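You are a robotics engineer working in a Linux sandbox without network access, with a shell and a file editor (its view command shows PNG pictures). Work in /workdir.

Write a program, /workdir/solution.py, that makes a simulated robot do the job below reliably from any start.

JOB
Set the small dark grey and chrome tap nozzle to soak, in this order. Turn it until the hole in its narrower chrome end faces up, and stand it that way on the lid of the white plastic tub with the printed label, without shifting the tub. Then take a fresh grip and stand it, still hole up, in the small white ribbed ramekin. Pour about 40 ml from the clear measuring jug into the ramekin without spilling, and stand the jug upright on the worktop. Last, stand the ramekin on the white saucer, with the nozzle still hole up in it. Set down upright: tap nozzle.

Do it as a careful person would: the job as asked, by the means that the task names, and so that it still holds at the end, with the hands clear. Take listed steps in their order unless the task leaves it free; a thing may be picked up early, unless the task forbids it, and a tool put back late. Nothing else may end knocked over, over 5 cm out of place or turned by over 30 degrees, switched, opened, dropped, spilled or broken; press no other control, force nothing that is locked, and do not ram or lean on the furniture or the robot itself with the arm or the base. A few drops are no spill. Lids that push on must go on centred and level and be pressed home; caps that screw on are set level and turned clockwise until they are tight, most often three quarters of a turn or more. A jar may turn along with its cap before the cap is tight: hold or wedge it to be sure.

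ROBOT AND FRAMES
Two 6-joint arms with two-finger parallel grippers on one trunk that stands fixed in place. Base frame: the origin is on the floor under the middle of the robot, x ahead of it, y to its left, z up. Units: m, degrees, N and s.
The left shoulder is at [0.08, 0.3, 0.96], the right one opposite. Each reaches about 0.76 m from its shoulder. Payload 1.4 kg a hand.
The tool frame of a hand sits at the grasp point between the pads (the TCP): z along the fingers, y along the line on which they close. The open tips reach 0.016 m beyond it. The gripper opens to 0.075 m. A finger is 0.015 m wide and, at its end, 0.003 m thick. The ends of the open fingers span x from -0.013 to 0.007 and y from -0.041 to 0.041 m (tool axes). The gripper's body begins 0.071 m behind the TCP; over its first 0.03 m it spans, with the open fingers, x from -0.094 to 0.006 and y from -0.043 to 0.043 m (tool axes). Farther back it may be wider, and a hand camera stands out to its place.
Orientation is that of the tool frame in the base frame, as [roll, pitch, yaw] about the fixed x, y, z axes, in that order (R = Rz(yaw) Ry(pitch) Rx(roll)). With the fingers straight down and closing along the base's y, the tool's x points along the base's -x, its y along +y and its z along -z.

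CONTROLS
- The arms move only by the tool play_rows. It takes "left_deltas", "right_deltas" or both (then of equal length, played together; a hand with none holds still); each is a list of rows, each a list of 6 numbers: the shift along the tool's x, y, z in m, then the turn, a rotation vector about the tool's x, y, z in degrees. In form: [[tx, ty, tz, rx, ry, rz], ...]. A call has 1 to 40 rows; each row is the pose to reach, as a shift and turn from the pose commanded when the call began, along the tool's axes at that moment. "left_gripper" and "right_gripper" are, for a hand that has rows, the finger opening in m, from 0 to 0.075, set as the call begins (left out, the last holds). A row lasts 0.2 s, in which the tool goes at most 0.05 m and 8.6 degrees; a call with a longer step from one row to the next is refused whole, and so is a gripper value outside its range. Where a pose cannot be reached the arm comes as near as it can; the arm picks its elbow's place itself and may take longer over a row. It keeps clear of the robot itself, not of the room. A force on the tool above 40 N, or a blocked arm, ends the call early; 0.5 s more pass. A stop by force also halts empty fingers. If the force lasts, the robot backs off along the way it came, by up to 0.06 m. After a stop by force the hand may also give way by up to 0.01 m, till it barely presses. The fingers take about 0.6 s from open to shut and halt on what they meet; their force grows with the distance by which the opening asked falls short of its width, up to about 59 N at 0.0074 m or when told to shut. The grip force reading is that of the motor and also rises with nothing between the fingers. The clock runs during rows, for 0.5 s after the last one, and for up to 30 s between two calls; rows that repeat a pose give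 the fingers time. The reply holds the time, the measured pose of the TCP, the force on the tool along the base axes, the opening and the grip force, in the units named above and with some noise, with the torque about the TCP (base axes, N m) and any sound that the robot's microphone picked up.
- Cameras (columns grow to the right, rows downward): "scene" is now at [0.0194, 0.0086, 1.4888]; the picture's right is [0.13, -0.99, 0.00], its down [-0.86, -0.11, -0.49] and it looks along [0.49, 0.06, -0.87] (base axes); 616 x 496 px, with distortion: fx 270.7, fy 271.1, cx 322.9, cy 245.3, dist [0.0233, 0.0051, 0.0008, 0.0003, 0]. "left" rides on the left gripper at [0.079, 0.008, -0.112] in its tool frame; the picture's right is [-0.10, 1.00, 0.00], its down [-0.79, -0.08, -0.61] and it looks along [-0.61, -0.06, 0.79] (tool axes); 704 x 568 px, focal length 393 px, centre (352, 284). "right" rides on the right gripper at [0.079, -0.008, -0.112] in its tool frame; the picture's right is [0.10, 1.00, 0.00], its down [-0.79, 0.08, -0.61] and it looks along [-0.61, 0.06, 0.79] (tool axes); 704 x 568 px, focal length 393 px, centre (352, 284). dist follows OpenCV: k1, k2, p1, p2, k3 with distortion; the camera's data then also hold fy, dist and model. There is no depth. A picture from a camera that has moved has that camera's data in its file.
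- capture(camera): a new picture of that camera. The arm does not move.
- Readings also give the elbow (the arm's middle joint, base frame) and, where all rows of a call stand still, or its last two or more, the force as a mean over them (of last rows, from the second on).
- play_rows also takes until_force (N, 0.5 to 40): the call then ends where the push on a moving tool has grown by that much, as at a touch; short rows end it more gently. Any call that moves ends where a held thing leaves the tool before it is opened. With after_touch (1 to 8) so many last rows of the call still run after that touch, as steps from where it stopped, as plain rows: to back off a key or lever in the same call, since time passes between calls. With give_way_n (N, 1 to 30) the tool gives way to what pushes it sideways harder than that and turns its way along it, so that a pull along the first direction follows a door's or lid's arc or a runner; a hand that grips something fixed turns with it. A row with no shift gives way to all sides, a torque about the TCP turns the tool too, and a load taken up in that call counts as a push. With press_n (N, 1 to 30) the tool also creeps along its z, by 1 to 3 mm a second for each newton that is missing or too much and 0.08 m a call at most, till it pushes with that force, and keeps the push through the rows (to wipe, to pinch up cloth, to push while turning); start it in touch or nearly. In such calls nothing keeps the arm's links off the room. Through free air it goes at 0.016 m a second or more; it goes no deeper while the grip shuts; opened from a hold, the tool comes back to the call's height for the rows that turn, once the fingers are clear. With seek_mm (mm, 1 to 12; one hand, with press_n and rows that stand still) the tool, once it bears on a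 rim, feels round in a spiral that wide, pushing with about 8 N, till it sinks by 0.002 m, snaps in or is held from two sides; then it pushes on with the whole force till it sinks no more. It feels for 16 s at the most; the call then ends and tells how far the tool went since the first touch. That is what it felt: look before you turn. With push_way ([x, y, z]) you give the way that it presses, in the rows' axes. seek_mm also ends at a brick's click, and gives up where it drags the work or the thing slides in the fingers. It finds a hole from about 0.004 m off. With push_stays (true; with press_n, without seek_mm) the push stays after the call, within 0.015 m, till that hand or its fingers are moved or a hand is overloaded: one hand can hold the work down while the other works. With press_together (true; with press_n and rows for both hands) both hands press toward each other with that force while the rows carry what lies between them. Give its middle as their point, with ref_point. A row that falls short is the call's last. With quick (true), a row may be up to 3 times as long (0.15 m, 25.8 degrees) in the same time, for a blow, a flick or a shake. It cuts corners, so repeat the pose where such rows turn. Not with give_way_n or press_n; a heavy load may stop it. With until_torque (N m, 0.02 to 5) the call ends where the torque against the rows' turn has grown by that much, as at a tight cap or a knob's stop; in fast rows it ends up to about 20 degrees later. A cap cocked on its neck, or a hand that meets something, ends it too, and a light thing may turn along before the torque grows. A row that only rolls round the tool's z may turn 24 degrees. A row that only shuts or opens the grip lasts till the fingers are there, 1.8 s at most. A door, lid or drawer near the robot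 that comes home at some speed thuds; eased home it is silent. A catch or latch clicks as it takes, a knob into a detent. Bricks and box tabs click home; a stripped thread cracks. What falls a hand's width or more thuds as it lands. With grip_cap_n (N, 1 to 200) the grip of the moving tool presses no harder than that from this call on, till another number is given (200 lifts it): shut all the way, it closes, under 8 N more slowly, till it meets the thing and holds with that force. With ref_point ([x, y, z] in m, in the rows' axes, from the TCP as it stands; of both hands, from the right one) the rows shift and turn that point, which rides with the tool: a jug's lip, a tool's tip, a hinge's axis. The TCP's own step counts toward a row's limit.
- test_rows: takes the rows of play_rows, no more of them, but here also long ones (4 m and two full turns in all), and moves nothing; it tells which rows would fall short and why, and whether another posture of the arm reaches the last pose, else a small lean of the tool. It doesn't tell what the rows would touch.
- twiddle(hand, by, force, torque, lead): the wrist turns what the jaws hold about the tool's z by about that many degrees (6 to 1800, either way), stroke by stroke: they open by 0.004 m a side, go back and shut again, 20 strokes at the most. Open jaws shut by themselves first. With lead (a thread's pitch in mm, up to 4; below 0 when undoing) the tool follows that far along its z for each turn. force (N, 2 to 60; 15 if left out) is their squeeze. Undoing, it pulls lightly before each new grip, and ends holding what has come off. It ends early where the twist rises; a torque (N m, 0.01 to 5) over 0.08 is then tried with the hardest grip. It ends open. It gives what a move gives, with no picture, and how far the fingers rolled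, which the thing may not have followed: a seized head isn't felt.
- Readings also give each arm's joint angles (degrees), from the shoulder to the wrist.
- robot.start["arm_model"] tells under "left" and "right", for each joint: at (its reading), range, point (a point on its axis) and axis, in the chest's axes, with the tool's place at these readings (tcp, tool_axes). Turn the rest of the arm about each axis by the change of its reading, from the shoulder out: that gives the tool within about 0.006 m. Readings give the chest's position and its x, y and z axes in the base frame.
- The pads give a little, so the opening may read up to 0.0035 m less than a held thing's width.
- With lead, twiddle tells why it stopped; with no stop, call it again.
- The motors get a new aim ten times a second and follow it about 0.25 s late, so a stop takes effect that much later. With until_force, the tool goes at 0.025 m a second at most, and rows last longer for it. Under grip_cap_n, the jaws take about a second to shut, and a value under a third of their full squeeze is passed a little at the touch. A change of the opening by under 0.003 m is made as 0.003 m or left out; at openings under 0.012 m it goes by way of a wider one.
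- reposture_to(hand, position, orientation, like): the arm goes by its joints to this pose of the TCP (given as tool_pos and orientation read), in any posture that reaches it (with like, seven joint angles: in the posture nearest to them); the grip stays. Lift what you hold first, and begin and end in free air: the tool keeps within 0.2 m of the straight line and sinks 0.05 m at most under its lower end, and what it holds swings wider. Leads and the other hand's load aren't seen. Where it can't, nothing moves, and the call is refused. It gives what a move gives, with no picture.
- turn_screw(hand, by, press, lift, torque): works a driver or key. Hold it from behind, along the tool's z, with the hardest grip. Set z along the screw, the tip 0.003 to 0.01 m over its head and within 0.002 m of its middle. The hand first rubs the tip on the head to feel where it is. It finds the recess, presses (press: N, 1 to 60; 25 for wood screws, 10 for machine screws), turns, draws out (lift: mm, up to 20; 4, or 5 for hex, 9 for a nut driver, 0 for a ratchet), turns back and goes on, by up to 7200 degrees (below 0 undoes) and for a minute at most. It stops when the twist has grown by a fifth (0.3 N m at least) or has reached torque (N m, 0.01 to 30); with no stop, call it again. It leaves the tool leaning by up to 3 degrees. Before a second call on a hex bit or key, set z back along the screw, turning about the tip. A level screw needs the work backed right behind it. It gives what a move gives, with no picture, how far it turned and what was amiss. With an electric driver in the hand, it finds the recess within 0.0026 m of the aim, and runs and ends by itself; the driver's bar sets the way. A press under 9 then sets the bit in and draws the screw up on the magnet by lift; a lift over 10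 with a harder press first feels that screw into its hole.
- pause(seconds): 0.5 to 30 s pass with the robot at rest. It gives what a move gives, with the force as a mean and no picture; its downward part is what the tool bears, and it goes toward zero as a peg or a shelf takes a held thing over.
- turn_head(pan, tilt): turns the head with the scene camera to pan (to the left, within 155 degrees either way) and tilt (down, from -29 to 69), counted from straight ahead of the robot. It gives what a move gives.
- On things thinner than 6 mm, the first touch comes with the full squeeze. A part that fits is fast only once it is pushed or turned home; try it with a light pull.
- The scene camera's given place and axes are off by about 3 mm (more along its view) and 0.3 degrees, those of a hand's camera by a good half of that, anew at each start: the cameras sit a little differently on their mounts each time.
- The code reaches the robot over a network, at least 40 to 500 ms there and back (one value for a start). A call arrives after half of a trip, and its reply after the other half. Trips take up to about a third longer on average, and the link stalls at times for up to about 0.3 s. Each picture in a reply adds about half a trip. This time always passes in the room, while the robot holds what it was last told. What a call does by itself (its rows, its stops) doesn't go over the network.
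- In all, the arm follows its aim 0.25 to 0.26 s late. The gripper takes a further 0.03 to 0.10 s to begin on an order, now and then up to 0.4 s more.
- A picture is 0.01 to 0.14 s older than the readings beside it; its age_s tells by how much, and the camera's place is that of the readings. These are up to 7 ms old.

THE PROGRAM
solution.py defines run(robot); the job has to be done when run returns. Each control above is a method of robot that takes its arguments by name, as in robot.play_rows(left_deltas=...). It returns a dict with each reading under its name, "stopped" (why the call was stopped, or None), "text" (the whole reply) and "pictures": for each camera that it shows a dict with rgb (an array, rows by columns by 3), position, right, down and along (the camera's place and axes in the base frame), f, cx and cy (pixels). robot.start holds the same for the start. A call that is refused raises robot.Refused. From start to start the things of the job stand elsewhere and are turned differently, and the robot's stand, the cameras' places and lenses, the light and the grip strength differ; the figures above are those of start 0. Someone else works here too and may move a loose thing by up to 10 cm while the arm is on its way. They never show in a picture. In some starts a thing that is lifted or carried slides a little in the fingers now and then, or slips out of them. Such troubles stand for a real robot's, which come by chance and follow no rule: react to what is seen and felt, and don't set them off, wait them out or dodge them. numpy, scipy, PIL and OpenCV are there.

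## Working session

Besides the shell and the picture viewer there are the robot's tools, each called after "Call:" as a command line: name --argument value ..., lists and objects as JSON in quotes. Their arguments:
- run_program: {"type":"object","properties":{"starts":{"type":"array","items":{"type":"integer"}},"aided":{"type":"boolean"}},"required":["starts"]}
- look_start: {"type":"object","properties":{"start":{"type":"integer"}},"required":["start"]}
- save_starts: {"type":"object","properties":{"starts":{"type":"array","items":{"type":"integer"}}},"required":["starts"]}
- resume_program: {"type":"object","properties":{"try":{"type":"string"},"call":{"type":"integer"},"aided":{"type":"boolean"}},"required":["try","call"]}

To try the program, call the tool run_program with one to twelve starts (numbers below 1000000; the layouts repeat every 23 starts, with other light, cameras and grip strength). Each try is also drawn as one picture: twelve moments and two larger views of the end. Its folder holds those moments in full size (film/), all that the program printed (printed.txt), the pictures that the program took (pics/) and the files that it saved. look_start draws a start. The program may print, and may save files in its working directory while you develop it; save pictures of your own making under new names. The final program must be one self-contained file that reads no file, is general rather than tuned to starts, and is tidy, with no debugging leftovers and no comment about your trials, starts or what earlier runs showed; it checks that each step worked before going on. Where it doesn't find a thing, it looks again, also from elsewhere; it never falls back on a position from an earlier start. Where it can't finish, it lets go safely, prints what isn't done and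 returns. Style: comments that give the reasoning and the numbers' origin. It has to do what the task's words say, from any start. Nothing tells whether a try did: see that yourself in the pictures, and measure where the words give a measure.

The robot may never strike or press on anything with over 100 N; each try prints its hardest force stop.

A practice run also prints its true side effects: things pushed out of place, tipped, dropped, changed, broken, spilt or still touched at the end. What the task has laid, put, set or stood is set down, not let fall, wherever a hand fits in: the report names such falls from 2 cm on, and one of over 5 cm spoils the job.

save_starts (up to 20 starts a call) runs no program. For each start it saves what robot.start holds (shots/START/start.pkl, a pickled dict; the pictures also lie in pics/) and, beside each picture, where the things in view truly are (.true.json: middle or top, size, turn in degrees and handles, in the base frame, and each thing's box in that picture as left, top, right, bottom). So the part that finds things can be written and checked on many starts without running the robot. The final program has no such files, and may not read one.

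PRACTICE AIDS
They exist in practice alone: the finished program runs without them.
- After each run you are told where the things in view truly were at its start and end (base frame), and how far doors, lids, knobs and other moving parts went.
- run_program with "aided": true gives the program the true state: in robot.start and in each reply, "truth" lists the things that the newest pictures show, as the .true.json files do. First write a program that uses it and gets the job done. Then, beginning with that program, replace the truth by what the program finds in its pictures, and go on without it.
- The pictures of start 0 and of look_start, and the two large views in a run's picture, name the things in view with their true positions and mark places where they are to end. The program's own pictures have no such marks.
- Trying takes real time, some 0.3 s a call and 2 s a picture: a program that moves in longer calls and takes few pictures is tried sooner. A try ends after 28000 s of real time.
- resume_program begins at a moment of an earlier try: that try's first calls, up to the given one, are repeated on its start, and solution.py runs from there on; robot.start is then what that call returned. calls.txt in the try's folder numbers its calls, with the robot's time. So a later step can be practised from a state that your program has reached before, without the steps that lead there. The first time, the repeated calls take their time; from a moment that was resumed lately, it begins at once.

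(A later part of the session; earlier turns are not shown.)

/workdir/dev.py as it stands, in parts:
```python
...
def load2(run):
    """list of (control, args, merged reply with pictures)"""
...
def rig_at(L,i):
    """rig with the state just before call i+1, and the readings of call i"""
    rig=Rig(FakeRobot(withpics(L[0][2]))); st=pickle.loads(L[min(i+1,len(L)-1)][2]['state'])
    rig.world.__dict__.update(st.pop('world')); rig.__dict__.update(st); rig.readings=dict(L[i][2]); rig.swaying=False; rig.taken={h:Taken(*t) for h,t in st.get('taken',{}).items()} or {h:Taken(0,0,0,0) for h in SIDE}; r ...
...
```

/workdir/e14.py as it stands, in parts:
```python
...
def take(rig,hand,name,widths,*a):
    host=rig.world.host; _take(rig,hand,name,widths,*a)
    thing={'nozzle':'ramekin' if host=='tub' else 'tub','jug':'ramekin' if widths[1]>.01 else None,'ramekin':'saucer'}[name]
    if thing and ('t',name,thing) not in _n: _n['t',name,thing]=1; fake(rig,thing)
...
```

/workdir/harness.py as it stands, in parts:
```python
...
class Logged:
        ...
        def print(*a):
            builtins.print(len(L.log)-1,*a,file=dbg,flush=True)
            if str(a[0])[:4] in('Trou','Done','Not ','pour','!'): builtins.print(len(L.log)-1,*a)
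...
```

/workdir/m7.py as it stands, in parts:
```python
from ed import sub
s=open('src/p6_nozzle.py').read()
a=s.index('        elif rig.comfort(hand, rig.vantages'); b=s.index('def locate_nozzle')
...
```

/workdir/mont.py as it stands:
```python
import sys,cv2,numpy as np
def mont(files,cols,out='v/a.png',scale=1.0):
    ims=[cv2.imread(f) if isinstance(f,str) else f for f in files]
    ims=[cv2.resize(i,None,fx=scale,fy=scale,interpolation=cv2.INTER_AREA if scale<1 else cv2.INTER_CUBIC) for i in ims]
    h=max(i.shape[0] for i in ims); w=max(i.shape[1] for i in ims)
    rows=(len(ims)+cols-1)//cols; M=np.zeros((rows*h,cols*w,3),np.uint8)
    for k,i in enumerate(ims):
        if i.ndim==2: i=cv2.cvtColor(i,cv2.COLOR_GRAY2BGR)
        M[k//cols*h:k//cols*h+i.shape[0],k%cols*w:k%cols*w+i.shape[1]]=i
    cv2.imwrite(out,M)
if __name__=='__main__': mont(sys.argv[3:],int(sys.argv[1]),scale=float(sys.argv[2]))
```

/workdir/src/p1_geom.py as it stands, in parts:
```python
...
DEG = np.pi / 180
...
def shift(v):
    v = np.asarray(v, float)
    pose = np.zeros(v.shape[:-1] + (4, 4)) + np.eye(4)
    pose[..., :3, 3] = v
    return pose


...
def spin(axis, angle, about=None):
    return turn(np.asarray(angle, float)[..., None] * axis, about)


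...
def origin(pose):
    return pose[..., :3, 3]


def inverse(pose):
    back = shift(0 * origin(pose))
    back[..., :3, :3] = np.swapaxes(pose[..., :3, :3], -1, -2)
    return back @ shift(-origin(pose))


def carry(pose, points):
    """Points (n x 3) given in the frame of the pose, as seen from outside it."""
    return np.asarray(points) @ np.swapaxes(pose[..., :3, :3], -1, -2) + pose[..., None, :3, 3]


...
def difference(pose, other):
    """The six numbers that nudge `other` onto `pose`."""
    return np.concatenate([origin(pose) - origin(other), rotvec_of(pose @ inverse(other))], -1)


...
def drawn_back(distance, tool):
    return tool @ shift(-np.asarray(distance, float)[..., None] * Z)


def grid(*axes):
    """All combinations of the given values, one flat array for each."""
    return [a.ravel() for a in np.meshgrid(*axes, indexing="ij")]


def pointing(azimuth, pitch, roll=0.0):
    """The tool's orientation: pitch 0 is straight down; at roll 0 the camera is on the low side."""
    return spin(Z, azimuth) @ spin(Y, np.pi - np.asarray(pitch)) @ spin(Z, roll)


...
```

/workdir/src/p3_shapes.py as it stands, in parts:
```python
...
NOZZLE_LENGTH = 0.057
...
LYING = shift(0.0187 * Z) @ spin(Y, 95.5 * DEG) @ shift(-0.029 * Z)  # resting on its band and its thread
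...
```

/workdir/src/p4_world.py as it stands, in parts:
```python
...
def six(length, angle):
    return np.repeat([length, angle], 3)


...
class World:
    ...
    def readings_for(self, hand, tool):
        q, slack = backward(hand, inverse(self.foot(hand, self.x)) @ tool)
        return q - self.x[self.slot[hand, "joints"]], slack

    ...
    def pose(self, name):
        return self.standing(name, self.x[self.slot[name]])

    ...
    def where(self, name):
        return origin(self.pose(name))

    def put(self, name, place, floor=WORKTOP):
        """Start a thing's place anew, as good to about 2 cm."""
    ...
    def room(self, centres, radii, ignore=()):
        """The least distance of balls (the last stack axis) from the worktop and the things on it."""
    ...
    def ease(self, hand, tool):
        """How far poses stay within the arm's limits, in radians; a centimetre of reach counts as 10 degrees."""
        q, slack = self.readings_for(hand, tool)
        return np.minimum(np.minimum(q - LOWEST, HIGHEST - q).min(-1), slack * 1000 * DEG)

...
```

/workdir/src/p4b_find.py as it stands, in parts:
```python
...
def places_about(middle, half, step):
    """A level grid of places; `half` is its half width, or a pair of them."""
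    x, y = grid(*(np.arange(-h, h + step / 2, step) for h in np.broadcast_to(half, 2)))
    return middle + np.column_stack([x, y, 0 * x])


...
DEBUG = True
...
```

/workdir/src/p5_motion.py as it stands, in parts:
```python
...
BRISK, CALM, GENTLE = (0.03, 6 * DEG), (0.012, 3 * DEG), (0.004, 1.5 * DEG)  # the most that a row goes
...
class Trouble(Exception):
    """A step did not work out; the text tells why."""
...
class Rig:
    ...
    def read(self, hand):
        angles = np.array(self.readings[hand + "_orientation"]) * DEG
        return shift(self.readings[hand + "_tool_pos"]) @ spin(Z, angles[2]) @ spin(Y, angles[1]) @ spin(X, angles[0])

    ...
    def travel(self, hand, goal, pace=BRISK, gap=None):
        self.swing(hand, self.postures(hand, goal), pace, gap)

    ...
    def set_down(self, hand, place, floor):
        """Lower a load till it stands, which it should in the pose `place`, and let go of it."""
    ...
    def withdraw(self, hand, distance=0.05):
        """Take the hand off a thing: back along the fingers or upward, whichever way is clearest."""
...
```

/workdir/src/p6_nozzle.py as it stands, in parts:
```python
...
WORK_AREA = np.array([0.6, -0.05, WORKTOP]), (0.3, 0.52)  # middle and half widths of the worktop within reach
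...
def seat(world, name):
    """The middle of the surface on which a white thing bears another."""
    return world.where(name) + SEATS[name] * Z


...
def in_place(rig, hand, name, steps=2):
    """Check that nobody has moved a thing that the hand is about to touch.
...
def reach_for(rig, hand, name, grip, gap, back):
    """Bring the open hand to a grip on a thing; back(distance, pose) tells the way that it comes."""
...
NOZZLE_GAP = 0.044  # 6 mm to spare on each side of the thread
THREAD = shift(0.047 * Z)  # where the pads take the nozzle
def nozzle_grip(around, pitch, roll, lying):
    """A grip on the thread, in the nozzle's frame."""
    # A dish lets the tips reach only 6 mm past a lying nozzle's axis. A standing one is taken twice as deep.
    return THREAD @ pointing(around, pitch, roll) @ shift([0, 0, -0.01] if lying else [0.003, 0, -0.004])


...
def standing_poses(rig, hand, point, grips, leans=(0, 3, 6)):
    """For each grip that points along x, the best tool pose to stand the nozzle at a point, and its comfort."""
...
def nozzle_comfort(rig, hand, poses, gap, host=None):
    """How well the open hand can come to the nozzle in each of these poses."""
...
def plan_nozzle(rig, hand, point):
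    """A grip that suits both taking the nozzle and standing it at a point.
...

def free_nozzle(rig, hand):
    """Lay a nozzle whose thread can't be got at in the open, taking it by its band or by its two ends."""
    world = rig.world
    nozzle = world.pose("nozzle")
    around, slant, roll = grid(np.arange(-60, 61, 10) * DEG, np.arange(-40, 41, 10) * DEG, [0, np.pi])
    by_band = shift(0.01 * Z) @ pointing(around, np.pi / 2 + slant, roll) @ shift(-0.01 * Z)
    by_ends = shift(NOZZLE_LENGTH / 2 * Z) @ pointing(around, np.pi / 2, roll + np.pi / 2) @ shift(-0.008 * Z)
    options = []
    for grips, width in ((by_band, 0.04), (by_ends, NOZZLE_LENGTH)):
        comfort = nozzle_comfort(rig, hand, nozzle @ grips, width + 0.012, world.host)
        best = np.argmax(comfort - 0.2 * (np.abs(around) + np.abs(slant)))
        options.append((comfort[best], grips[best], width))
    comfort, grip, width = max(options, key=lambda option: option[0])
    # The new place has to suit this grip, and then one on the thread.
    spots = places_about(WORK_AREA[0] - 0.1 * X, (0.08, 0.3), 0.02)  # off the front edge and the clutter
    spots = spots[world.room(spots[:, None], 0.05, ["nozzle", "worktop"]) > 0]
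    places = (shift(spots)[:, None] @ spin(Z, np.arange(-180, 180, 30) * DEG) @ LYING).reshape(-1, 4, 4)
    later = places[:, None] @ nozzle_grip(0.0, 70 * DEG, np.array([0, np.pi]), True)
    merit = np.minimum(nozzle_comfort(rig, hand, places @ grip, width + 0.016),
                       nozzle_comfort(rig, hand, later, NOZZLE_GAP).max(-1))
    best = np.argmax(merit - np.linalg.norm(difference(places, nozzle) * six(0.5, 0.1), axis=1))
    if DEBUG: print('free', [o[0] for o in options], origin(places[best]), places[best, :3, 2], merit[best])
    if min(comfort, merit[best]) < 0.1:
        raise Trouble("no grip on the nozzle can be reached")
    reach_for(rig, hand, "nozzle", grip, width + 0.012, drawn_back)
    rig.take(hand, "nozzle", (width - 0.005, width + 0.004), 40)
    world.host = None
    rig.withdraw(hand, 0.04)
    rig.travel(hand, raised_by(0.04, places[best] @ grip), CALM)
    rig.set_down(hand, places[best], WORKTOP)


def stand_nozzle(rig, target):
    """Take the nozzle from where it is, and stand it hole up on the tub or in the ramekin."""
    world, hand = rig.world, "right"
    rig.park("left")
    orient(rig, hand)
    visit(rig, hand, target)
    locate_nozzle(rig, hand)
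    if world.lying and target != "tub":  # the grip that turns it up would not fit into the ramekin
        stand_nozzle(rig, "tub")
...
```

```bash
cd /workdir && head -14 runs/034_start137/dbg.txt | cut -c1-260
```

```text
77 nozzle tub [ 0.4245 -0.1077  0.945 ] [(0.0, None), (0.0, None)] nozzle:[0.49, -0.151, 0.868] y45 t95
80 nozzle tub [ 0.4245 -0.1077  0.945 ] [(0.0, None), (0.0, None)] nozzle:[0.49, -0.151, 0.868] y45 t95
83 nozzle None [ 0.4678 -0.1341  0.85  ] [(np.float64(0.24), array([ 0.4634, -0.1613, -0.0097])), (np.float64(0.58), array([ 0.4915, -0.1514, -0.5335]))] nozzle:[0.49, -0.151, 0.868] y45 t95
86 nozzle None [ 0.4915 -0.1514  0.85  ] [(np.float64(0.35), array([ 0.5105, -0.1223, -0.0045])), (np.float64(0.65), array([ 0.4907, -0.1514, -0.4753]))] nozzle:[0.49, -0.151, 0.868] y45 t95
86 plan 90.0 180.0 0.0 -10.0 -0.9722083328188924 -0.1250000059371814
86 free [np.float64(-0.3749999940628186), np.float64(-1.4668838966437743)] [0.4056 0.035  0.8715] [ 0.4977 -0.862  -0.0958] -0.875000003259629
86 Trouble no grip on the nozzle can be reached
93 nozzle tub [ 0.4245 -0.1077  0.945 ] [(0.0, None), (0.0, None)] nozzle:[0.49, -0.151, 0.868] y45 t95
96 nozzle tub [ 0.4245 -0.1076  0.945 ] [(0.0, None), (np.float64(0.28), array([ 0.4559, -0.0861, -0.8328]))] nozzle:[0.49, -0.151, 0.868] y45 t95
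99 nozzle None [ 0.465  -0.1382  0.85  ] [(np.float64(0.28), array([ 0.5025, -0.1061, -0.0013])), (np.float64(0.58), array([ 0.4928, -0.1475, -0.3953]))] nozzle:[0.49, -0.151, 0.868] y45 t95
102 nozzle None [ 0.4928 -0.1475  0.85  ] [(np.float64(0.36), array([ 0.4861, -0.1165, -0.003 ])), (np.float64(0.64), array([ 0.4932, -0.1468, -0.3847]))] nozzle:[0.49, -0.151, 0.868] y45 t95
102 plan 90.0 180.0 0.0 -10.0 -0.6693798346599956 -0.1250000059371814
102 free [np.float64(-0.3749999940628186), np.float64(-1.8301164843762263)] [0.4056 0.035  0.8715] [ 0.4977 -0.862  -0.0958] -0.8893725352642584
102 Trouble no grip on the nozzle can be reached
```

```bash
cd /workdir && sed -n 60,100p dev.py; cat > t97.py <<'E'
from dev import *
L,_=load2('034_start137')
rig=rig_at(L,87); W=rig.world; hand='right'
W.host,W.lying=None,True; W.put('nozzle',np.array([.4907,-.1514,-.4753]))
print({n:W.where(n).round(3) for n in W.floor})
N=W.pose('nozzle')
for z,w in((.008,.04),(.047,.032)):
  for sk in (0,-15,15,-30,30):
    around,slant,roll=grid(np.arange(-60,61,10)*DEG,np.arange(-50,51,10)*DEG,[0,np.pi])
    g=shift(z*Z)@pointing(around,np.pi/2+slant,roll)@shift(-.01*Z)
    P=spin(Z,np.array(sk*DEG),origin(N@shift(z*Z)))@N@g
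    ways=drawn_back([0,.025,.05],P[:,None])
    e=W.ease(hand,ways).min(-1)/DEG; r=rig.room(hand,W.readings_for(hand,ways)[0],w+.012,None,['nozzle']).min(-1)*1e3
    k=np.argmax(np.minimum(e,r)); k2=r.argmax()
    print(z,sk,'best',around[k]/DEG,slant[k]/DEG,roll[k]/DEG,e[k].round(),r[k].round(1),'| roomiest',around[k2]/DEG,slant[k2]/DEG,roll[k2]/DEG,e[k2].round(),r[k2].round(1))
E
python3 t97.py
```

```text
class FakeRobot:
    def __init__(s,start): s.start=start
def rig_at(L,i):
    """rig with the state just before call i+1, and the readings of call i"""
    rig=Rig(FakeRobot(withpics(L[0][2]))); st=pickle.loads(L[min(i+1,len(L)-1)][2]['state'])
    rig.world.__dict__.update(st.pop('world')); rig.__dict__.update(st); rig.readings=dict(L[i][2]); rig.swaying=False; rig.taken={h:Taken(*t) for h,t in st.get('taken',{}).items()} or {h:Taken(0,0,0,0) for h in SIDE}; return rig
def view_at(L,i,rig=None):
    rig=rig or rig_at(L,i-1); r=withpics(L[i][2]); rig.robot.capture=lambda camera:r; return rig,rig.view(list(r['pictures'])[0])

SHOW=JUGERR=lambda *a:''
{'bowl': array([ 0.541, -0.301,  0.85 ]), 'saucer': array([ 0.71 , -0.087,  0.85 ]), 'tub': array([ 0.424, -0.108,  0.85 ]), 'ramekin': array([0.513, 0.056, 0.85 ]), 'jug': array([0.477, 0.273, 0.85 ]), 'nozzle': array([ 0.465, -0.138,  0.871])}
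0.008 0 best 0.0 10.0 0.0 7.0 -1.0 | roomiest -10.0 10.0 0.0 -18.0 -1.0
0.008 -15 best 0.0 10.0 0.0 7.0 1.0 | roomiest 0.0 10.0 0.0 7.0 1.0
0.008 15 best 10.0 10.0 0.0 18.0 -6.0 | roomiest -10.0 10.0 0.0 -15.0 -6.0
0.008 -30 best 20.0 10.0 0.0 42.0 -3.0 | roomiest 20.0 10.0 0.0 42.0 -3.0
0.008 30 best 20.0 0.0 0.0 -8.0 -9.0 | roomiest 10.0 0.0 0.0 -16.0 -9.0
0.047 0 best -10.0 20.0 0.0 -4.0 3.0 | roomiest -10.0 20.0 0.0 -4.0 3.0
0.047 -15 best 0.0 20.0 0.0 12.0 -4.5 | roomiest -10.0 20.0 0.0 -15.0 -3.0
0.047 15 best -10.0 20.0 0.0 8.0 4.0 | roomiest -10.0 10.0 0.0 -21.0 5.1
0.047 -30 best 10.0 -20.0 180.0 3.0 -2.0 | roomiest 0.0 -20.0 180.0 -23.0 1.0
0.047 30 best 0.0 20.0 0.0 23.0 6.0 | roomiest -10.0 10.0 0.0 -12.0 6.2
```

```bash
cd /workdir && python3 - <<'E'
s=open('src/p6_nozzle.py').read()
a=s.index('def free_nozzle'); b=s.index('def stand_nozzle')
new='''def free_nozzle(rig, hand):
    """Lay a nozzle anew that lies too awkwardly to be stood up, taking it by its thread, its band or its two ends."""
    world = rig.world
    nozzle = world.pose("nozzle")
    around, slant, roll, skew = grid(np.arange(-60, 61, 10) * DEG, np.arange(-40, 41, 10) * DEG, [0, np.pi],
                                     np.arange(-30, 31, 15) * DEG)
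    sideways, lengthways = pointing(around, np.pi / 2 + slant, roll), pointing(around, np.pi / 2, roll + np.pi / 2)
    options = []
    for pads, way, width in ((THREAD, sideways, 0.032), (shift(0.01 * Z), sideways, 0.04),
                             (shift(NOZZLE_LENGTH / 2 * Z), lengthways, NOZZLE_LENGTH)):
        grips = pads @ way @ shift(-0.01 * Z)
        poses = spin(Z, skew, origin(nozzle @ pads)) @ nozzle @ grips
        comfort = nozzle_comfort(rig, hand, poses, width + 0.012, world.host)
        merit = np.where(comfort > 0.1, comfort - 0.2 * (np.abs(around) + np.abs(slant)) - np.abs(skew), -np.inf)
        options.append((merit.max(), inverse(nozzle) @ poses[merit.argmax()], grips[merit.argmax()], width))
    merit, grip, aligned, width = max(options, key=lambda option: option[0])
    # The new place has to suit this grip, and then one on the thread.
    spots = places_about(WORK_AREA[0] - 0.1 * X, (0.08, 0.3), 0.02)  # off the front edge and the clutter
    spots = spots[world.room(spots[:, None], 0.05, ["nozzle", "worktop"]) > 0]
    options = []
    for host, points in [(None, spots)] + [(host, seat(world, host)[None]) for host in ("bowl", "tub")]:
        if len(points):
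            places = (shift(points)[:, None] @ spin(Z, np.arange(-180, 180, 15) * DEG) @ LYING).reshape(-1, 4, 4)
            later = places[:, None] @ nozzle_grip(0.0, 70 * DEG, np.array([0, np.pi]), True)
            comfort = np.minimum(nozzle_comfort(rig, hand, places @ aligned, width + 0.016, host),
                                 nozzle_comfort(rig, hand, later, NOZZLE_GAP, host).max(-1))
            cost = np.linalg.norm(difference(places, nozzle) * six(0.5, 0.1), axis=1) + 0.3 * (host == "tub")
            merits = np.where(comfort > 0.1, comfort - cost, -np.inf)  # off the tub's lid it might roll
            options.append((merits.max(), places[merits.argmax()], points[0, 2], host))
    suits, place, floor, host = max(options, key=lambda option: option[0])
    if DEBUG: print('free', merit, width, [(o[0], o[3]) for o in options], origin(place), place[:3, 2])
    if not np.isfinite(merit + suits):
        raise Trouble("no grip on the nozzle can be reached")
    reach_for(rig, hand, "nozzle", grip, width + 0.012, drawn_back)
    rig.take(hand, "nozzle", (width - 0.005, width + 0.004), 40, inverse(aligned))
    world.host = None
    rig.withdraw(hand, 0.04)
    rig.travel(hand, drawn_back(0.04, place @ aligned), CALM)
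    if host and not in_place(rig, hand, host):
        raise Trouble(f"the {host} is not where it was")
    rig.set_down(hand, place, floor)
    world.host = host


'''
open('src/p6_nozzle.py','w').write(s[:a]+new+s[b:])
E
cat > t97.py <<'E'
from dev import *
import dev
L,_=load2('034_start137')
rig=rig_at(L,87); W=rig.world; hand='right'
W.host,W.lying=None,True; W.put('nozzle',np.array([.4907,-.1514,-.4753]))
class Stop(Exception): pass
def rf(*a): raise Stop
dev.reach_for=rf
rng=np.random.default_rng(0); n=0; res=[]
for k in range(400):
    p=np.array([.4907,-.1514,-.4753]) if not k else np.r_[rng.uniform(.40,.6),rng.uniform(-.3,.12),rng.uniform(-3.14,3.14)]
    W.put('nozzle',p)
    if k and W.room(carry(W.pose('nozzle'),[.008*Z,.047*Z])[None],.019,['nozzle','worktop'])[0]<0: continue
    dev.DEBUG=False; t=time.time(); c=plan_nozzle(rig,hand,seat(W,'tub'))[0]; r='direct'
    if c<.1:
        dev.DEBUG=True
        try: free_nozzle(rig,hand)
        except Stop: r='free'
        except Trouble: r='FAIL'
    print(p.round(2),r,round(time.time()-t,1),flush=True); n+=1
    if n>24: break
E
python3 t97.py 2>&1 | sed 's/np.float64//g' | cut -c1-170
```

```text
free -0.34341193915881396 0.032 [((-inf), None), ((-inf), 'bowl'), ((-inf), 'tub')] [ 0.4489 -0.21    0.8715] [-0.9954 -0.     -0.0958]
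[ 0.49 -0.15 -0.48] FAIL 0.6
[0.4  0.04 2.59] direct 0.5
free 0.22156807912450505 0.032 [((-inf), None), ((-inf), 'bowl'), ((-inf), 'tub')] [ 0.4489 -0.21    0.8715] [-0.9954 -0.     -0.0958]
[ 0.42 -0.02  0.92] FAIL 0.4
[ 0.52 -0.14  3.12] direct 0.3
free 0.506142939290632 0.04 [((-inf), None), ((-inf), 'bowl'), ((-inf), 'tub')] [ 0.4489 -0.21    0.8715] [-0.9954 -0.     -0.0958]
[ 0.6  -0.01  0.94] FAIL 0.4
[ 0.54 -0.14 -2.29] direct 0.3
free 0.33476128725460214 0.04 [((-inf), None), ((-inf), 'bowl'), ((-0.19761469285763064), 'tub')] [ 0.4244 -0.0788  0.9665] [ 0.     -0.9954 -0.0958]
[ 0.54 -0.08 -1.19] free 0.6
free 0.03851122508220195 0.04 [((-inf), None), ((-inf), 'bowl'), ((-inf), 'tub')] [ 0.4489 -0.21    0.8715] [-0.9954 -0.     -0.0958]
[ 0.52 -0.16 -0.68] FAIL 0.6
free 0.5658712533758842 0.04 [((0.3365766840870369), None), ((-inf), 'bowl'), ((-inf), 'tub')] [0.445  0.0156 0.8715] [-0.862   0.4977 -0.0958]
[0.42 0.05 1.8 ] free 0.6
free 0.03358503371574384 0.04 [((0.28159958348044223), None), ((-inf), 'bowl'), ((0.532985351177432), 'tub')] [ 0.4388 -0.0827  0.9665] [-0.4977 -0.862  -0.0958]
[ 0.44  0.1  -0.85] free 0.8
free 0.16950900245944056 0.057 [((0.4493426326773019), None), ((-inf), 'bowl'), ((-0.12127443570061941), 'tub')] [ 0.4679 -0.0175  0.8715] [-0.9615  0.2576 -0.0958]
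[ 0.49 -0.04  3.11] free 0.7
free 0.00824195969179925 0.04 [((-inf), None), ((-inf), 'bowl'), ((-inf), 'tub')] [ 0.4489 -0.21    0.8715] [-0.9954 -0.     -0.0958]
[ 0.59 -0.11  1.62] FAIL 0.5
free -0.2582541717090771 0.057 [((0.3897176157940232), None), ((-inf), 'bowl'), ((-0.1668710269386288), 'tub')] [ 0.465  -0.0244  0.8715] [-0.862   0.4977 -0.0958]
[ 0.5  -0.08  1.79] free 0.6
free -inf 0.032 [((-inf), None), ((-inf), 'bowl'), ((-inf), 'tub')] [ 0.4489 -0.21    0.8715] [-0.9954 -0.     -0.0958]
[ 0.59  0.11 -3.05] FAIL 0.6
free -inf 0.032 [((-inf), None), ((-inf), 'bowl'), ((-inf), 'tub')] [ 0.4489 -0.21    0.8715] [-0.9954 -0.     -0.0958]
[0.57 0.11 2.87] FAIL 0.5
free 0.25213245524287975 0.04 [((0.5787123634767991), None), ((0.2886873171523473), 'bowl'), ((0.5789983233925007), 'tub')] [ 0.4523 -0.1151  0.9665] [-0.9615  0.2576 -0.
[0.43 0.11 2.45] free 0.6
[ 0.56 -0.1  -1.68] direct 0.4
free 0.6334808570811907 0.04 [((-inf), None), ((-inf), 'bowl'), ((-inf), 'tub')] [ 0.4489 -0.21    0.8715] [-0.9954 -0.     -0.0958]
[0.41 0.01 0.72] FAIL 0.5
[ 0.41  0.   -3.04] direct 0.3
[ 0.55 -0.08  2.69] direct 0.3
[ 0.41  0.05 -2.72] direct 0.3
[ 0.56 -0.06 -1.33] direct 0.4
free 0.36852061789418866 0.032 [((-inf), None), ((-inf), 'bowl'), ((-inf), 'tub')] [ 0.4489 -0.21    0.8715] [-0.9954 -0.     -0.0958]
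[ 0.59 -0.14  0.33] FAIL 0.4
[ 0.56 -0.13  2.07] direct 0.4
free -inf 0.032 [((-inf), None), ((-inf), 'bowl'), ((-inf), 'tub')] [ 0.4489 -0.21    0.8715] [-0.9954 -0.     -0.0958]
[ 0.46 -0.19  2.28] FAIL 0.9
```

```bash
cd /workdir && cat > t98.py <<'E'
from dev import *
import dev
L,_=load2('034_start137')
rig=rig_at(L,87); W=rig.world; hand='right'; dev.DEBUG=False
W.host,W.lying=None,True; W.put('nozzle',np.array([.4907,-.1514,-.4753]))
spots = places_about(WORK_AREA[0] - 0.1 * X, (0.08, 0.3), 0.02); spots = spots[W.room(spots[:, None], 0.05, ["nozzle", "worktop"]) > 0]
print(spots[:,:2].round(2).tolist())
pitch, roll = grid(np.arange(40, 96, 5) * DEG, [0, np.pi]); print(np.c_[pitch/DEG,roll/DEG,standing_poses(rig, hand, seat(W,'tub'), nozzle_grip(0 * pitch, pitch, roll, True))[1]].round(1).tolist())
T=np.arange(-180, 180, 15) * DEG
for host,pt in(('bowl',seat(W,'bowl')),('tub',seat(W,'tub')),(None,np.array([.46,-.01,.85])),(None,np.array([.56,-.09,.85]))):
    P=shift(pt)@spin(Z,T)@LYING; print(host,pt)
    for name,g,gap in [('later70',nozzle_grip(0.,70*DEG,0.,True),.044),('later70r',nozzle_grip(0.,70*DEG,np.pi,True),.044),('band90',shift(.01*Z)@pointing(0.,np.pi/2,0.)@shift(-.01*Z),.056),('band90r',shift(.01*Z)@pointing(0.,np.pi/2,np.pi)@shift(-.01*Z),.056),('band70',shift(.01*Z)@pointing(0.,70*DEG,0.)@shift(-.01*Z),.056),('band110r',shift(.01*Z)@pointing(0.,110*DEG,np.pi)@shift(-.01*Z),.056)]:
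        print(f'{name:9}',' '.join('.' if c<.1 else str(min(int(c*10),9)) for c in nozzle_comfort(rig,hand,P@g,gap,host)))
E
python3 t98.py
```

```text
[[0.42, -0.21], [0.42, -0.01], [0.42, 0.01], [0.42, 0.03], [0.42, 0.09], [0.42, 0.11], [0.42, 0.13], [0.42, 0.15], [0.42, 0.17], [0.44, -0.01], [0.44, 0.13], [0.44, 0.15], [0.46, 0.15], [0.48, 0.15], [0.5, 0.15], [0.52, -0.15], [0.52, -0.13], [0.52, -0.07], [0.52, -0.05], [0.52, 0.17], [0.54, -0.15], [0.54, -0.13], [0.54, -0.11], [0.54, -0.09], [0.54, -0.07], [0.54, -0.05], [0.54, 0.15], [0.54, 0.17], [0.56, -0.15], [0.56, -0.13], [0.56, -0.11], [0.56, -0.09], [0.56, -0.07], [0.56, -0.05], [0.56, -0.03], [0.56, 0.15], [0.56, 0.17], [0.56, 0.19], [0.58, -0.15], [0.58, -0.13], [0.58, -0.11], [0.58, -0.09], [0.58, -0.07], [0.58, -0.05], [0.58, -0.03], [0.58, 0.13], [0.58, 0.15], [0.58, 0.17], [0.58, 0.19], [0.58, 0.21]]
[[40.0, 0.0, 1.0], [40.0, 180.0, 0.8], [45.0, 0.0, 1.0], [45.0, 180.0, 1.0], [50.0, 0.0, 1.0], [50.0, 180.0, 1.0], [55.0, 0.0, 1.0], [55.0, 180.0, 1.0], [60.0, 0.0, 1.0], [60.0, 180.0, 1.0], [65.0, 0.0, 1.0], [65.0, 180.0, 1.0], [70.0, 0.0, 1.0], [70.0, 180.0, 1.0], [75.0, 0.0, 1.0], [75.0, 180.0, 0.9], [80.0, 0.0, 1.0], [80.0, 180.0, 0.9], [85.0, 0.0, 1.0], [85.0, 180.0, 0.4], [90.0, 0.0, 1.0], [90.0, 180.0, -0.1], [95.0, 0.0, 1.0], [95.0, 180.0, -1.7]]
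bowl [ 0.5412 -0.3009  0.857 ]
later70   . . . . . . . . . . . . . . . . . . . . . . . .
later70r  9 9 9 9 9 3 . . . . . . . . . . . . . 3 9 9 9 9
band90    . . . . 1 . . . . . . . . . . . . . . . 1 . . .
band90r   . . . . . . . . . . . . . . . . . . . . . . . .
band70    . . . . . . . . . . . . . . . . . . . . . . . .
band110r  . . . . . . . . . . . . . . . . . . . . . . . .
tub [ 0.4244 -0.1077  0.945 ]
later70   . . . . . . 6 . . . . . . . . . . . . . . . 8 .
later70r  9 9 9 9 9 9 3 . . . . . . . . . . . . . . . 5 9
band90    . . . . . . . . . . . . . . . . . . . . . . . .
band90r   . . . . . . . . . . . . . . . . . . . . . . . .
band70    . . . . . . 7 . . . . . . . . . . . . . . 2 4 .
band110r  . . . . . . . . . . 3 . . . . . . . 1 . . . . .
None [ 0.46 -0.01  0.85]
later70   . . . . . . . . . . . . . . . . . . . . . . 6 .
later70r  5 . . . . . . . . . . . . . . . . . . . . . 5 5
band90    . . . . . . . . . . . . . . . . . . . . . . . .
band90r   . . . . . . . . . . . . . . . . . . . . . . . .
band70    . . . . . . . . . . . . . . . . . . . . . . . .
band110r  . . . . . . . . . . 6 . . . . . . . . . . . . .
None [ 0.56 -0.09  0.85]
later70   . . . . . . . . . . . . . . . . . . . . . . . .
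later70r  . . . 5 . . . . . . . . . . . . . . . . . . 3 .
band90    . . . . . . . . . . . . . . . . . . . . . . . .
band90r   . . . . . . . . . . . . . . . . . . . . . . . .
band70    . . . . . . . . . . . . . . . . . . . . . . . .
band110r  . . . . . . . . . . . . . . . . . . . . . . . .
```

```bash
cd /workdir && python3 - <<'E'
s=open('src/p6_nozzle.py').read()
a=s.index('def free_nozzle'); b=s.index('def stand_nozzle')
new='''def lying_places(rig, hand):
    """Where the nozzle could be laid for a good grip on its thread: (host, its height, poses, their merits)."""
    world = rig.world
    spots = places_about(WORK_AREA[0] - 0.1 * X, (0.08, 0.3), 0.04)  # off the front edge and the clutter
    spots = spots[world.room(spots[:, None], 0.05, ["nozzle", "worktop"]) > 0]
    around, pitch, roll = grid(np.array([-20, 0, 20]) * DEG, np.array([55, 70]) * DEG, [0, np.pi])
    for host, cost in (("bowl", 0.0), (None, 0.1), ("tub", 0.5)):  # off the tub's lid it might roll
        points = seat(world, host)[None] if host else spots
        places = (shift(points)[:, None] @ spin(Z, np.arange(-180, 180, 15) * DEG) @ LYING).reshape(-1, 4, 4)
        later = nozzle_comfort(rig, hand, places[:, None] @ nozzle_grip(around, pitch, roll, True), NOZZLE_GAP, host)
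        good = later.max(-1) > 0.5
        if good.any():
            yield host, points[0, 2], places[good], -cost - np.linalg.norm(origin(places[good]) - world.where("nozzle"), axis=1)


def free_nozzle(rig, hand):
    """Lay a nozzle anew that lies too awkwardly to be stood up, taking it by its thread, its band or its two ends."""
    world = rig.world
    nozzle = world.pose("nozzle")
    ways = [(height, width, pitch, roll) for height, width in ((0.047, 0.032), (0.01, 0.04))
            for pitch in np.arange(50, 131, 10) * DEG for roll in (0, np.pi)]
    ways += [(NOZZLE_LENGTH / 2, NOZZLE_LENGTH, np.pi / 2, roll) for roll in (-np.pi / 2, np.pi / 2)]
    around, skew = grid(np.arange(-60, 61, 10) * DEG, np.arange(-30, 31, 15) * DEG)
    targets, plans = list(lying_places(rig, hand)), []
    for height, width, pitch, roll in ways:
        pads = shift(height * Z)
        grips = pads @ pointing(around, pitch, roll) @ shift(-0.01 * Z)
        poses = spin(Z, skew, origin(nozzle @ pads)) @ nozzle @ grips
        take = nozzle_comfort(rig, hand, poses, width + 0.012, world.host)
        take = np.where(take > 0.1, take - 0.2 * np.abs(around) - np.abs(skew), -np.inf)
        k = take.argmax()
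        for host, floor, places, merits in targets * bool(np.isfinite(take[k])):
            rolled = places @ spin(Z, np.arange(-40, 41, 20) * DEG - around[k])[:, None]  # it is round, after all
            put = nozzle_comfort(rig, hand, rolled @ grips[k], width + 0.016, host)
            put = np.where(put > 0.1, put + merits, -np.inf)
            plans.append((take[k] + put.max(), inverse(nozzle) @ poses[k], grips[k], width,
                          rolled.reshape(-1, 4, 4)[put.argmax()], floor, host))
    if not any(np.isfinite(plan[0]) for plan in plans):
        raise Trouble("no grip on the nozzle can be reached")
    merit, grip, aligned, width, place, floor, host = max(plans, key=lambda plan: plan[0])
    if DEBUG: print('free', merit, width, host, origin(place), place[:3, 2])
    reach_for(rig, hand, "nozzle", grip, width + 0.012, drawn_back)
    rig.take(hand, "nozzle", (width - 0.005, width + 0.004), 40, inverse(aligned))
    world.host = None
    rig.withdraw(hand, 0.04)
    rig.travel(hand, drawn_back(0.04, place @ aligned), CALM)
    if host and not in_place(rig, hand, host):
        raise Trouble(f"the {host} is not where it was")
    rig.set_down(hand, place, floor)
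    world.host = host


'''
open('src/p6_nozzle.py','w').write(s[:a]+new+s[b:])
E
python3 t97.py 2>&1 | sed 's/np.float64//g' | cut -c1-170
```

```text
[ 0.49 -0.15 -0.48] FAIL 0.7
[0.4  0.04 2.59] direct 0.4
free 0.4819057090226805 0.057 tub [ 0.4244 -0.0788  0.9665] [ 0.     -0.9954 -0.0958]
[ 0.42 -0.02  0.92] free 0.5
[ 0.52 -0.14  3.12] direct 0.3
[ 0.6  -0.01  0.94] FAIL 0.5
[ 0.54 -0.14 -2.29] direct 0.3
free 1.0142057576206938 0.04 None [0.4479 0.0175 0.8715] [-0.9615 -0.2576 -0.0958]
[ 0.54 -0.08 -1.19] free 0.8
[ 0.52 -0.16 -0.68] FAIL 0.6
free 1.077024895649747 0.04 None [0.445  0.0244 0.8715] [-0.862  -0.4977 -0.0958]
[0.42 0.05 1.8 ] free 0.8
free 0.9895581733533915 0.04 None [0.4344 0.115  0.8715] [-0.4977 -0.862  -0.0958]
[ 0.44  0.1  -0.85] free 1.0
free 0.8746952160968275 0.04 None [0.4479 0.0175 0.8715] [-0.9615 -0.2576 -0.0958]
[ 0.49 -0.04  3.11] free 0.8
free 0.632859669083371 0.04 bowl [ 0.5556 -0.2759  0.8785] [-0.4977 -0.862  -0.0958]
[ 0.59 -0.11  1.62] free 0.7
free 0.13313133619108336 0.057 tub [ 0.4533 -0.1077  0.9665] [-0.9954 -0.     -0.0958]
[ 0.5  -0.08  1.79] free 0.6
[ 0.59  0.11 -3.05] FAIL 0.5
[0.57 0.11 2.87] FAIL 0.5
free 1.2040176450303528 0.04 None [0.4489 0.09   0.8715] [-0.9954 -0.     -0.0958]
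[0.43 0.11 2.45] free 0.8
[ 0.56 -0.1  -1.68] direct 0.4
free 0.22148989398889474 0.057 tub [ 0.4244 -0.0788  0.9665] [ 0.     -0.9954 -0.0958]
[0.41 0.01 0.72] free 0.5
[ 0.41  0.   -3.04] direct 0.3
[ 0.55 -0.08  2.69] direct 0.3
[ 0.41  0.05 -2.72] direct 0.3
[ 0.56 -0.06 -1.33] direct 0.3
free -0.10312635144356641 0.057 tub [ 0.4523 -0.1151  0.9665] [-0.9615  0.2576 -0.0958]
[ 0.59 -0.14  0.33] free 0.4
[ 0.56 -0.13  2.07] direct 0.3
[ 0.46 -0.19  2.28] FAIL 1.0
```

```bash
cd /workdir && cat src/p*.py harness.py e14.py > solution.py
```

```text
(no output)
```

Call:
run_program --starts '[131,136,137]' --aided true

```text
start 131: the program ran to its end; ended at 867 s after 421 calls; force stops 0; side effects: tap nozzle was dropped, not set down; picture: runs/035_start131/film.png
truly, at the start (base frame, m): tap nozzle middle [0.555, -0.202, 0.876], turned 159.0 degrees; tub lid middle [0.457, -0.028, 0.936], turned 160.0 degrees; ramekin top [0.508, 0.109, 0.858], turned 105.0 degrees; measuring jug middle [0.479, 0.277, 0.922], turned 107.0 degrees; ramekin middle [0.508, 0.109, 0.873], turned 105.0 degrees; right worktop top [0.72, -0.05, 0.85], turned -90.0 degrees; used saucer top [0.672, 0.0, 0.856], turned -15.0 degrees; noodle bowl middle [0.55, -0.2, 0.892], turned -90.0 degrees; scouring paste tub middle [0.457, -0.028, 0.896], turned 160.0 degrees; rice bowl middle [0.52, -0.61, 0.884], turned -90.0 degrees; teaspoon middle [0.685, 0.305, 0.857], turned -68.0 degrees; top drawer middle [0.674, 0.35, 0.734], slid to 0.0 (shut 0.0, open 0.575); tumbler middle [0.715, 0.425, 0.896], turned -90.0 degrees; left food cupboard door middle [0.429, -0.151, 0.486], turned to 0.0 degrees (shut 0.0, open 108.0)
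truly, at the end (base frame, m): tap nozzle middle [0.539, 0.042, 0.868], turned 96.0 degrees; tub lid middle [0.457, -0.029, 0.936], turned 161.0 degrees; ramekin top [0.508, 0.109, 0.858], turned 105.0 degrees; measuring jug middle [0.479, 0.277, 0.922], turned 107.0 degrees; ramekin middle [0.508, 0.109, 0.873], turned 105.0 degrees; right worktop top [0.72, -0.05, 0.85], turned -90.0 degrees; used saucer top [0.672, 0.0, 0.856], turned -15.0 degrees; noodle bowl middle [0.548, -0.199, 0.892], turned -86.0 degrees; rice bowl middle [0.52, -0.61, 0.884], turned -90.0 degrees; scouring paste tub middle [0.457, -0.029, 0.896], turned 161.0 degrees
truly, parts that move: top drawer slides from 0 (shut) to 575 (open) mm: 0 at the start, 0 to 0 on the way, 0 at the end; left food cupboard door turns from 0 (shut) to 108 (open) degrees: 0 at the start, 0 to 0 on the way, 0 at the end; kettle switch turns from 0 (shut) to 14 (open) degrees: 0 at the start, 0 to 0 on the way, 0 at the end; kettle lid turns from 0 (shut) to 82 (open) degrees: -0 at the start, -0 to -0 on the way, -0 at the end; kitchen scale tare button slides from 0 (shut) to 2 (open) mm: -0 at the start, -0 to -0 on the way, -0 at the end; electric pot heat dial turns from 210 (shut) to 0 (open) degrees: 210 at the start, 210 to 210 on the way, 210 at the end
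27 ! fake bowl [-60. -40.]
39 Trouble (stand the nozzle hole up on the tub's lid): the nozzle is not where it was.
56 ! fake tub [54.  4.]
90 Trouble (stand the nozzle hole up on the tub's lid): the nozzle didn't stay standing.
145 Trouble (stand the nozzle hole up on the tub's lid): can't find the nozzle.
200 Trouble (stand the nozzle hole up on the tub's lid): can't find the nozzle.
255 Trouble (stand the nozzle hole up on the tub's lid): can't find the nozzle.
310 Trouble (stand the nozzle hole up on the tub's lid): can't find the nozzle.
365 Trouble (stand the nozzle hole up on the tub's lid): can't find the nozzle.
420 Trouble (stand the nozzle hole up on the tub's lid): can't find the nozzle.
421 Not done: stand the nozzle hole up on the tub's lid; stand the nozzle in the ramekin; pour 40 ml into the ramekin and stand the jug up; stand the ramekin on the saucer; check the result.

start 136: the program ran to its end; ended at 1107 s after 464 calls; force stops 0; side effects: spilled 22 ml or g; something was spilt; picture: runs/035_start136/film.png
truly, at the start (base frame, m): tap nozzle middle [0.505, -0.402, 0.876], turned 159.0 degrees; tub lid middle [0.378, -0.178, 0.936], turned -47.0 degrees; ramekin top [0.413, -0.032, 0.858], turned -126.0 degrees; measuring jug middle [0.452, 0.139, 0.922], turned 85.0 degrees; ramekin middle [0.413, -0.032, 0.873], turned -126.0 degrees; right worktop top [0.67, -0.25, 0.85], turned -90.0 degrees; used saucer top [0.609, -0.099, 0.856], turned -98.0 degrees; mug middle [0.645, 0.32, 0.897], turned 145.0 degrees; sink plug middle [0.638, 0.433, 0.865], turned -90.0 degrees; tumbler middle [0.665, 0.225, 0.896], turned -90.0 degrees; noodle bowl middle [0.5, -0.4, 0.892], turned -90.0 degrees; rice bowl middle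 [0.47, -0.81, 0.884], turned -90.0 degrees; top drawer middle [0.624, 0.15, 0.734], slid to 0.0 (shut 0.0, open 0.575); teaspoon middle [0.635, 0.105, 0.857], turned -68.0 degrees; sponge middle [0.76, 0.435, 0.866]; second drawer middle [0.624, 0.15, 0.6], slid to 0.0 (shut 0.0, open 0.575)
truly, at the end (base frame, m): tap nozzle middle [0.416, -0.027, 0.887], turned 89.0 degrees; tub lid middle [0.377, -0.181, 0.936], turned -43.0 degrees; ramekin top [0.415, -0.028, 0.858], turned -123.0 degrees; measuring jug middle [0.488, 0.067, 0.922], turned 44.0 degrees; ramekin middle [0.415, -0.028, 0.873], turned -123.0 degrees; right worktop top [0.67, -0.25, 0.85], turned -90.0 degrees; used saucer top [0.609, -0.099, 0.856], turned -98.0 degrees; mug middle [0.645, 0.32, 0.897], turned 145.0 degrees; sink plug middle [0.638, 0.433, 0.865], turned -90.0 degrees; tumbler middle [0.665, 0.225, 0.896], turned -90.0 degrees
truly, parts that move: top drawer slides from 0 (shut) to 575 (open) mm: 0 at the start, 0 to 0 on the way, 0 at the end; second drawer slides from 0 (shut) to 575 (open) mm: 0 at the start, 0 to 0 on the way, 0 at the end; right food cupboard door turns from 0 (shut) to 108 (open) degrees: 0 at the start, 0 to 0 on the way, 0 at the end; kettle switch turns from 0 (shut) to 14 (open) degrees: 0 at the start, 0 to 0 on the way, 0 at the end; kettle lid turns from 0 (shut) to 82 (open) degrees: -0 at the start, -0 to -0 on the way, -0 at the end; kitchen scale tare button slides from 0 (shut) to 2 (open) mm: -0 at the start, -0 to -0 on the way, -0 at the end; left food cupboard door turns from 0 (shut) to 108 (open) degrees: 0 at the start, 0 to 0 on the way, 0 at the end
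27 ! fake bowl [25. 82.]
37 Trouble (stand the nozzle hole up on the tub's lid): the nozzle is not where it was.
52 ! fake tub [63. 23.]
91 Trouble (stand the nozzle hole up on the tub's lid): the nozzle didn't stay standing.
107 Trouble (stand the nozzle hole up on the tub's lid): no grip on the nozzle can be reached.
123 Trouble (stand the nozzle hole up on the tub's lid): no grip on the nozzle can be reached.
139 Trouble (stand the nozzle hole up on the tub's lid): no grip on the nozzle can be reached.
155 Trouble (stand the nozzle hole up on the tub's lid): no grip on the nozzle can be reached.
237 ! fake tub [ 53. -37.]
249 Trouble (stand the nozzle in the ramekin): the nozzle is not where it was.
265 ! fake ramekin [70. 29.]
315 Trouble (pour 40 ml into the ramekin and stand the jug up): can't find the jug.
338 ! fake jug [-19. -53.]
339 Trouble (pour 40 ml into the ramekin and stand the jug up): the left hand didn't get where it was sent.
345 Trouble (pour 40 ml into the ramekin and stand the jug up): the left hand didn't get where it was sent.
368 Trouble (pour 40 ml into the ramekin and stand the jug up): can't find the jug.
391 Trouble (pour 40 ml into the ramekin and stand the jug up): can't find the jug.
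414 Trouble (pour 40 ml into the ramekin and stand the jug up): can't find the jug.
440 Trouble (pour 40 ml into the ramekin and stand the jug up): can't find the jug.
463 Trouble (pour 40 ml into the ramekin and stand the jug up): can't find the jug.
464 Not done: pour 40 ml into the ramekin and stand the jug up; stand the ramekin on the saucer; check the result.

start 137: the program ran to its end; ended at 814 s after 421 calls; force stops 0; side effects: none; picture: runs/035_start137/film.png
truly, at the start (base frame, m): tap nozzle middle [0.555, -0.302, 0.876], turned 159.0 degrees; tub lid middle [0.423, -0.109, 0.936], turned 118.0 degrees; ramekin top [0.512, 0.054, 0.858], turned 122.0 degrees; measuring jug middle [0.463, 0.276, 0.922], turned 160.0 degrees; ramekin middle [0.512, 0.054, 0.873], turned 122.0 degrees; right worktop top [0.72, -0.15, 0.85], turned -90.0 degrees; used saucer top [0.709, -0.09, 0.856], turned 118.0 degrees; scouring paste tub middle [0.423, -0.109, 0.896], turned 118.0 degrees; noodle bowl middle [0.55, -0.3, 0.892], turned -90.0 degrees; mug middle [0.695, 0.42, 0.897], turned 145.0 degrees; sink plug middle [0.688, 0.533, 0.865], turned -90.0 degrees; tumbler middle [0.715, 0.325, 0.896], turned -90.0 degrees; top drawer middle [0.674, 0.25, 0.734], slid to 0.0 (shut 0.0, open 0.575); teaspoon middle [0.685, 0.205, 0.857], turned -68.0 degrees; left food cupboard door middle [0.429, -0.251, 0.486], turned to 0.0 degrees (shut 0.0, open 108.0); second drawer middle [0.674, 0.25, 0.6], slid to 0.0 (shut 0.0, open 0.575)
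truly, at the end (base frame, m): tap nozzle middle [0.715, -0.088, 0.896], turned -64.0 degrees; tub lid middle [0.423, -0.109, 0.936], turned 118.0 degrees; ramekin top [0.715, -0.089, 0.867], turned 130.0 degrees; measuring jug middle [0.476, 0.293, 0.922], turned 94.0 degrees; ramekin middle [0.714, -0.089, 0.882], turned 130.0 degrees; right worktop top [0.72, -0.15, 0.85], turned -90.0 degrees; used saucer top [0.709, -0.09, 0.856], turned 118.0 degrees
truly, parts that move: top drawer slides from 0 (shut) to 575 (open) mm: 0 at the start, 0 to 0 on the way, 0 at the end; left food cupboard door turns from 0 (shut) to 108 (open) degrees: 0 at the start, 0 to 0 on the way, 0 at the end; second drawer slides from 0 (shut) to 575 (open) mm: 0 at the start, 0 to 0 on the way, 0 at the end; kettle switch turns from 0 (shut) to 14 (open) degrees: 0 at the start, 0 to 0 on the way, 0 at the end; kettle lid turns from 0 (shut) to 82 (open) degrees: -0 at the start, -0 to -0 on the way, -0 at the end; kitchen scale tare button slides from 0 (shut) to 2 (open) mm: -0 at the start, -0 to -0 on the way, -0 at the end
27 ! fake bowl [-59.  22.]
39 Trouble (stand the nozzle hole up on the tub's lid): the nozzle is not where it was.
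55 ! fake tub [ 45. -26.]
79 Trouble (stand the nozzle hole up on the tub's lid): something is in the nozzle's way.
138 ! fake tub [ 37. -45.]
150 Trouble (stand the nozzle in the ramekin): the nozzle is not where it was.
167 ! fake ramekin [-8. 29.]
205 ! fake jug [ 36. -44.]
213 Trouble (pour 40 ml into the ramekin and stand the jug up): the jug is not where it was.
253 ! fake ramekin [-23.  47.]
332 poured 38.20800000000005 jug:[0.476, 0.293, 0.922] y94 t0
338 ! fake ramekin [  6. -45.]
350 Trouble (stand the ramekin on the saucer): the ramekin is not where it was.
366 ! fake saucer [-26.  21.]
372 Trouble (stand the ramekin on the saucer): the saucer is not where it was.
421 Done.
```

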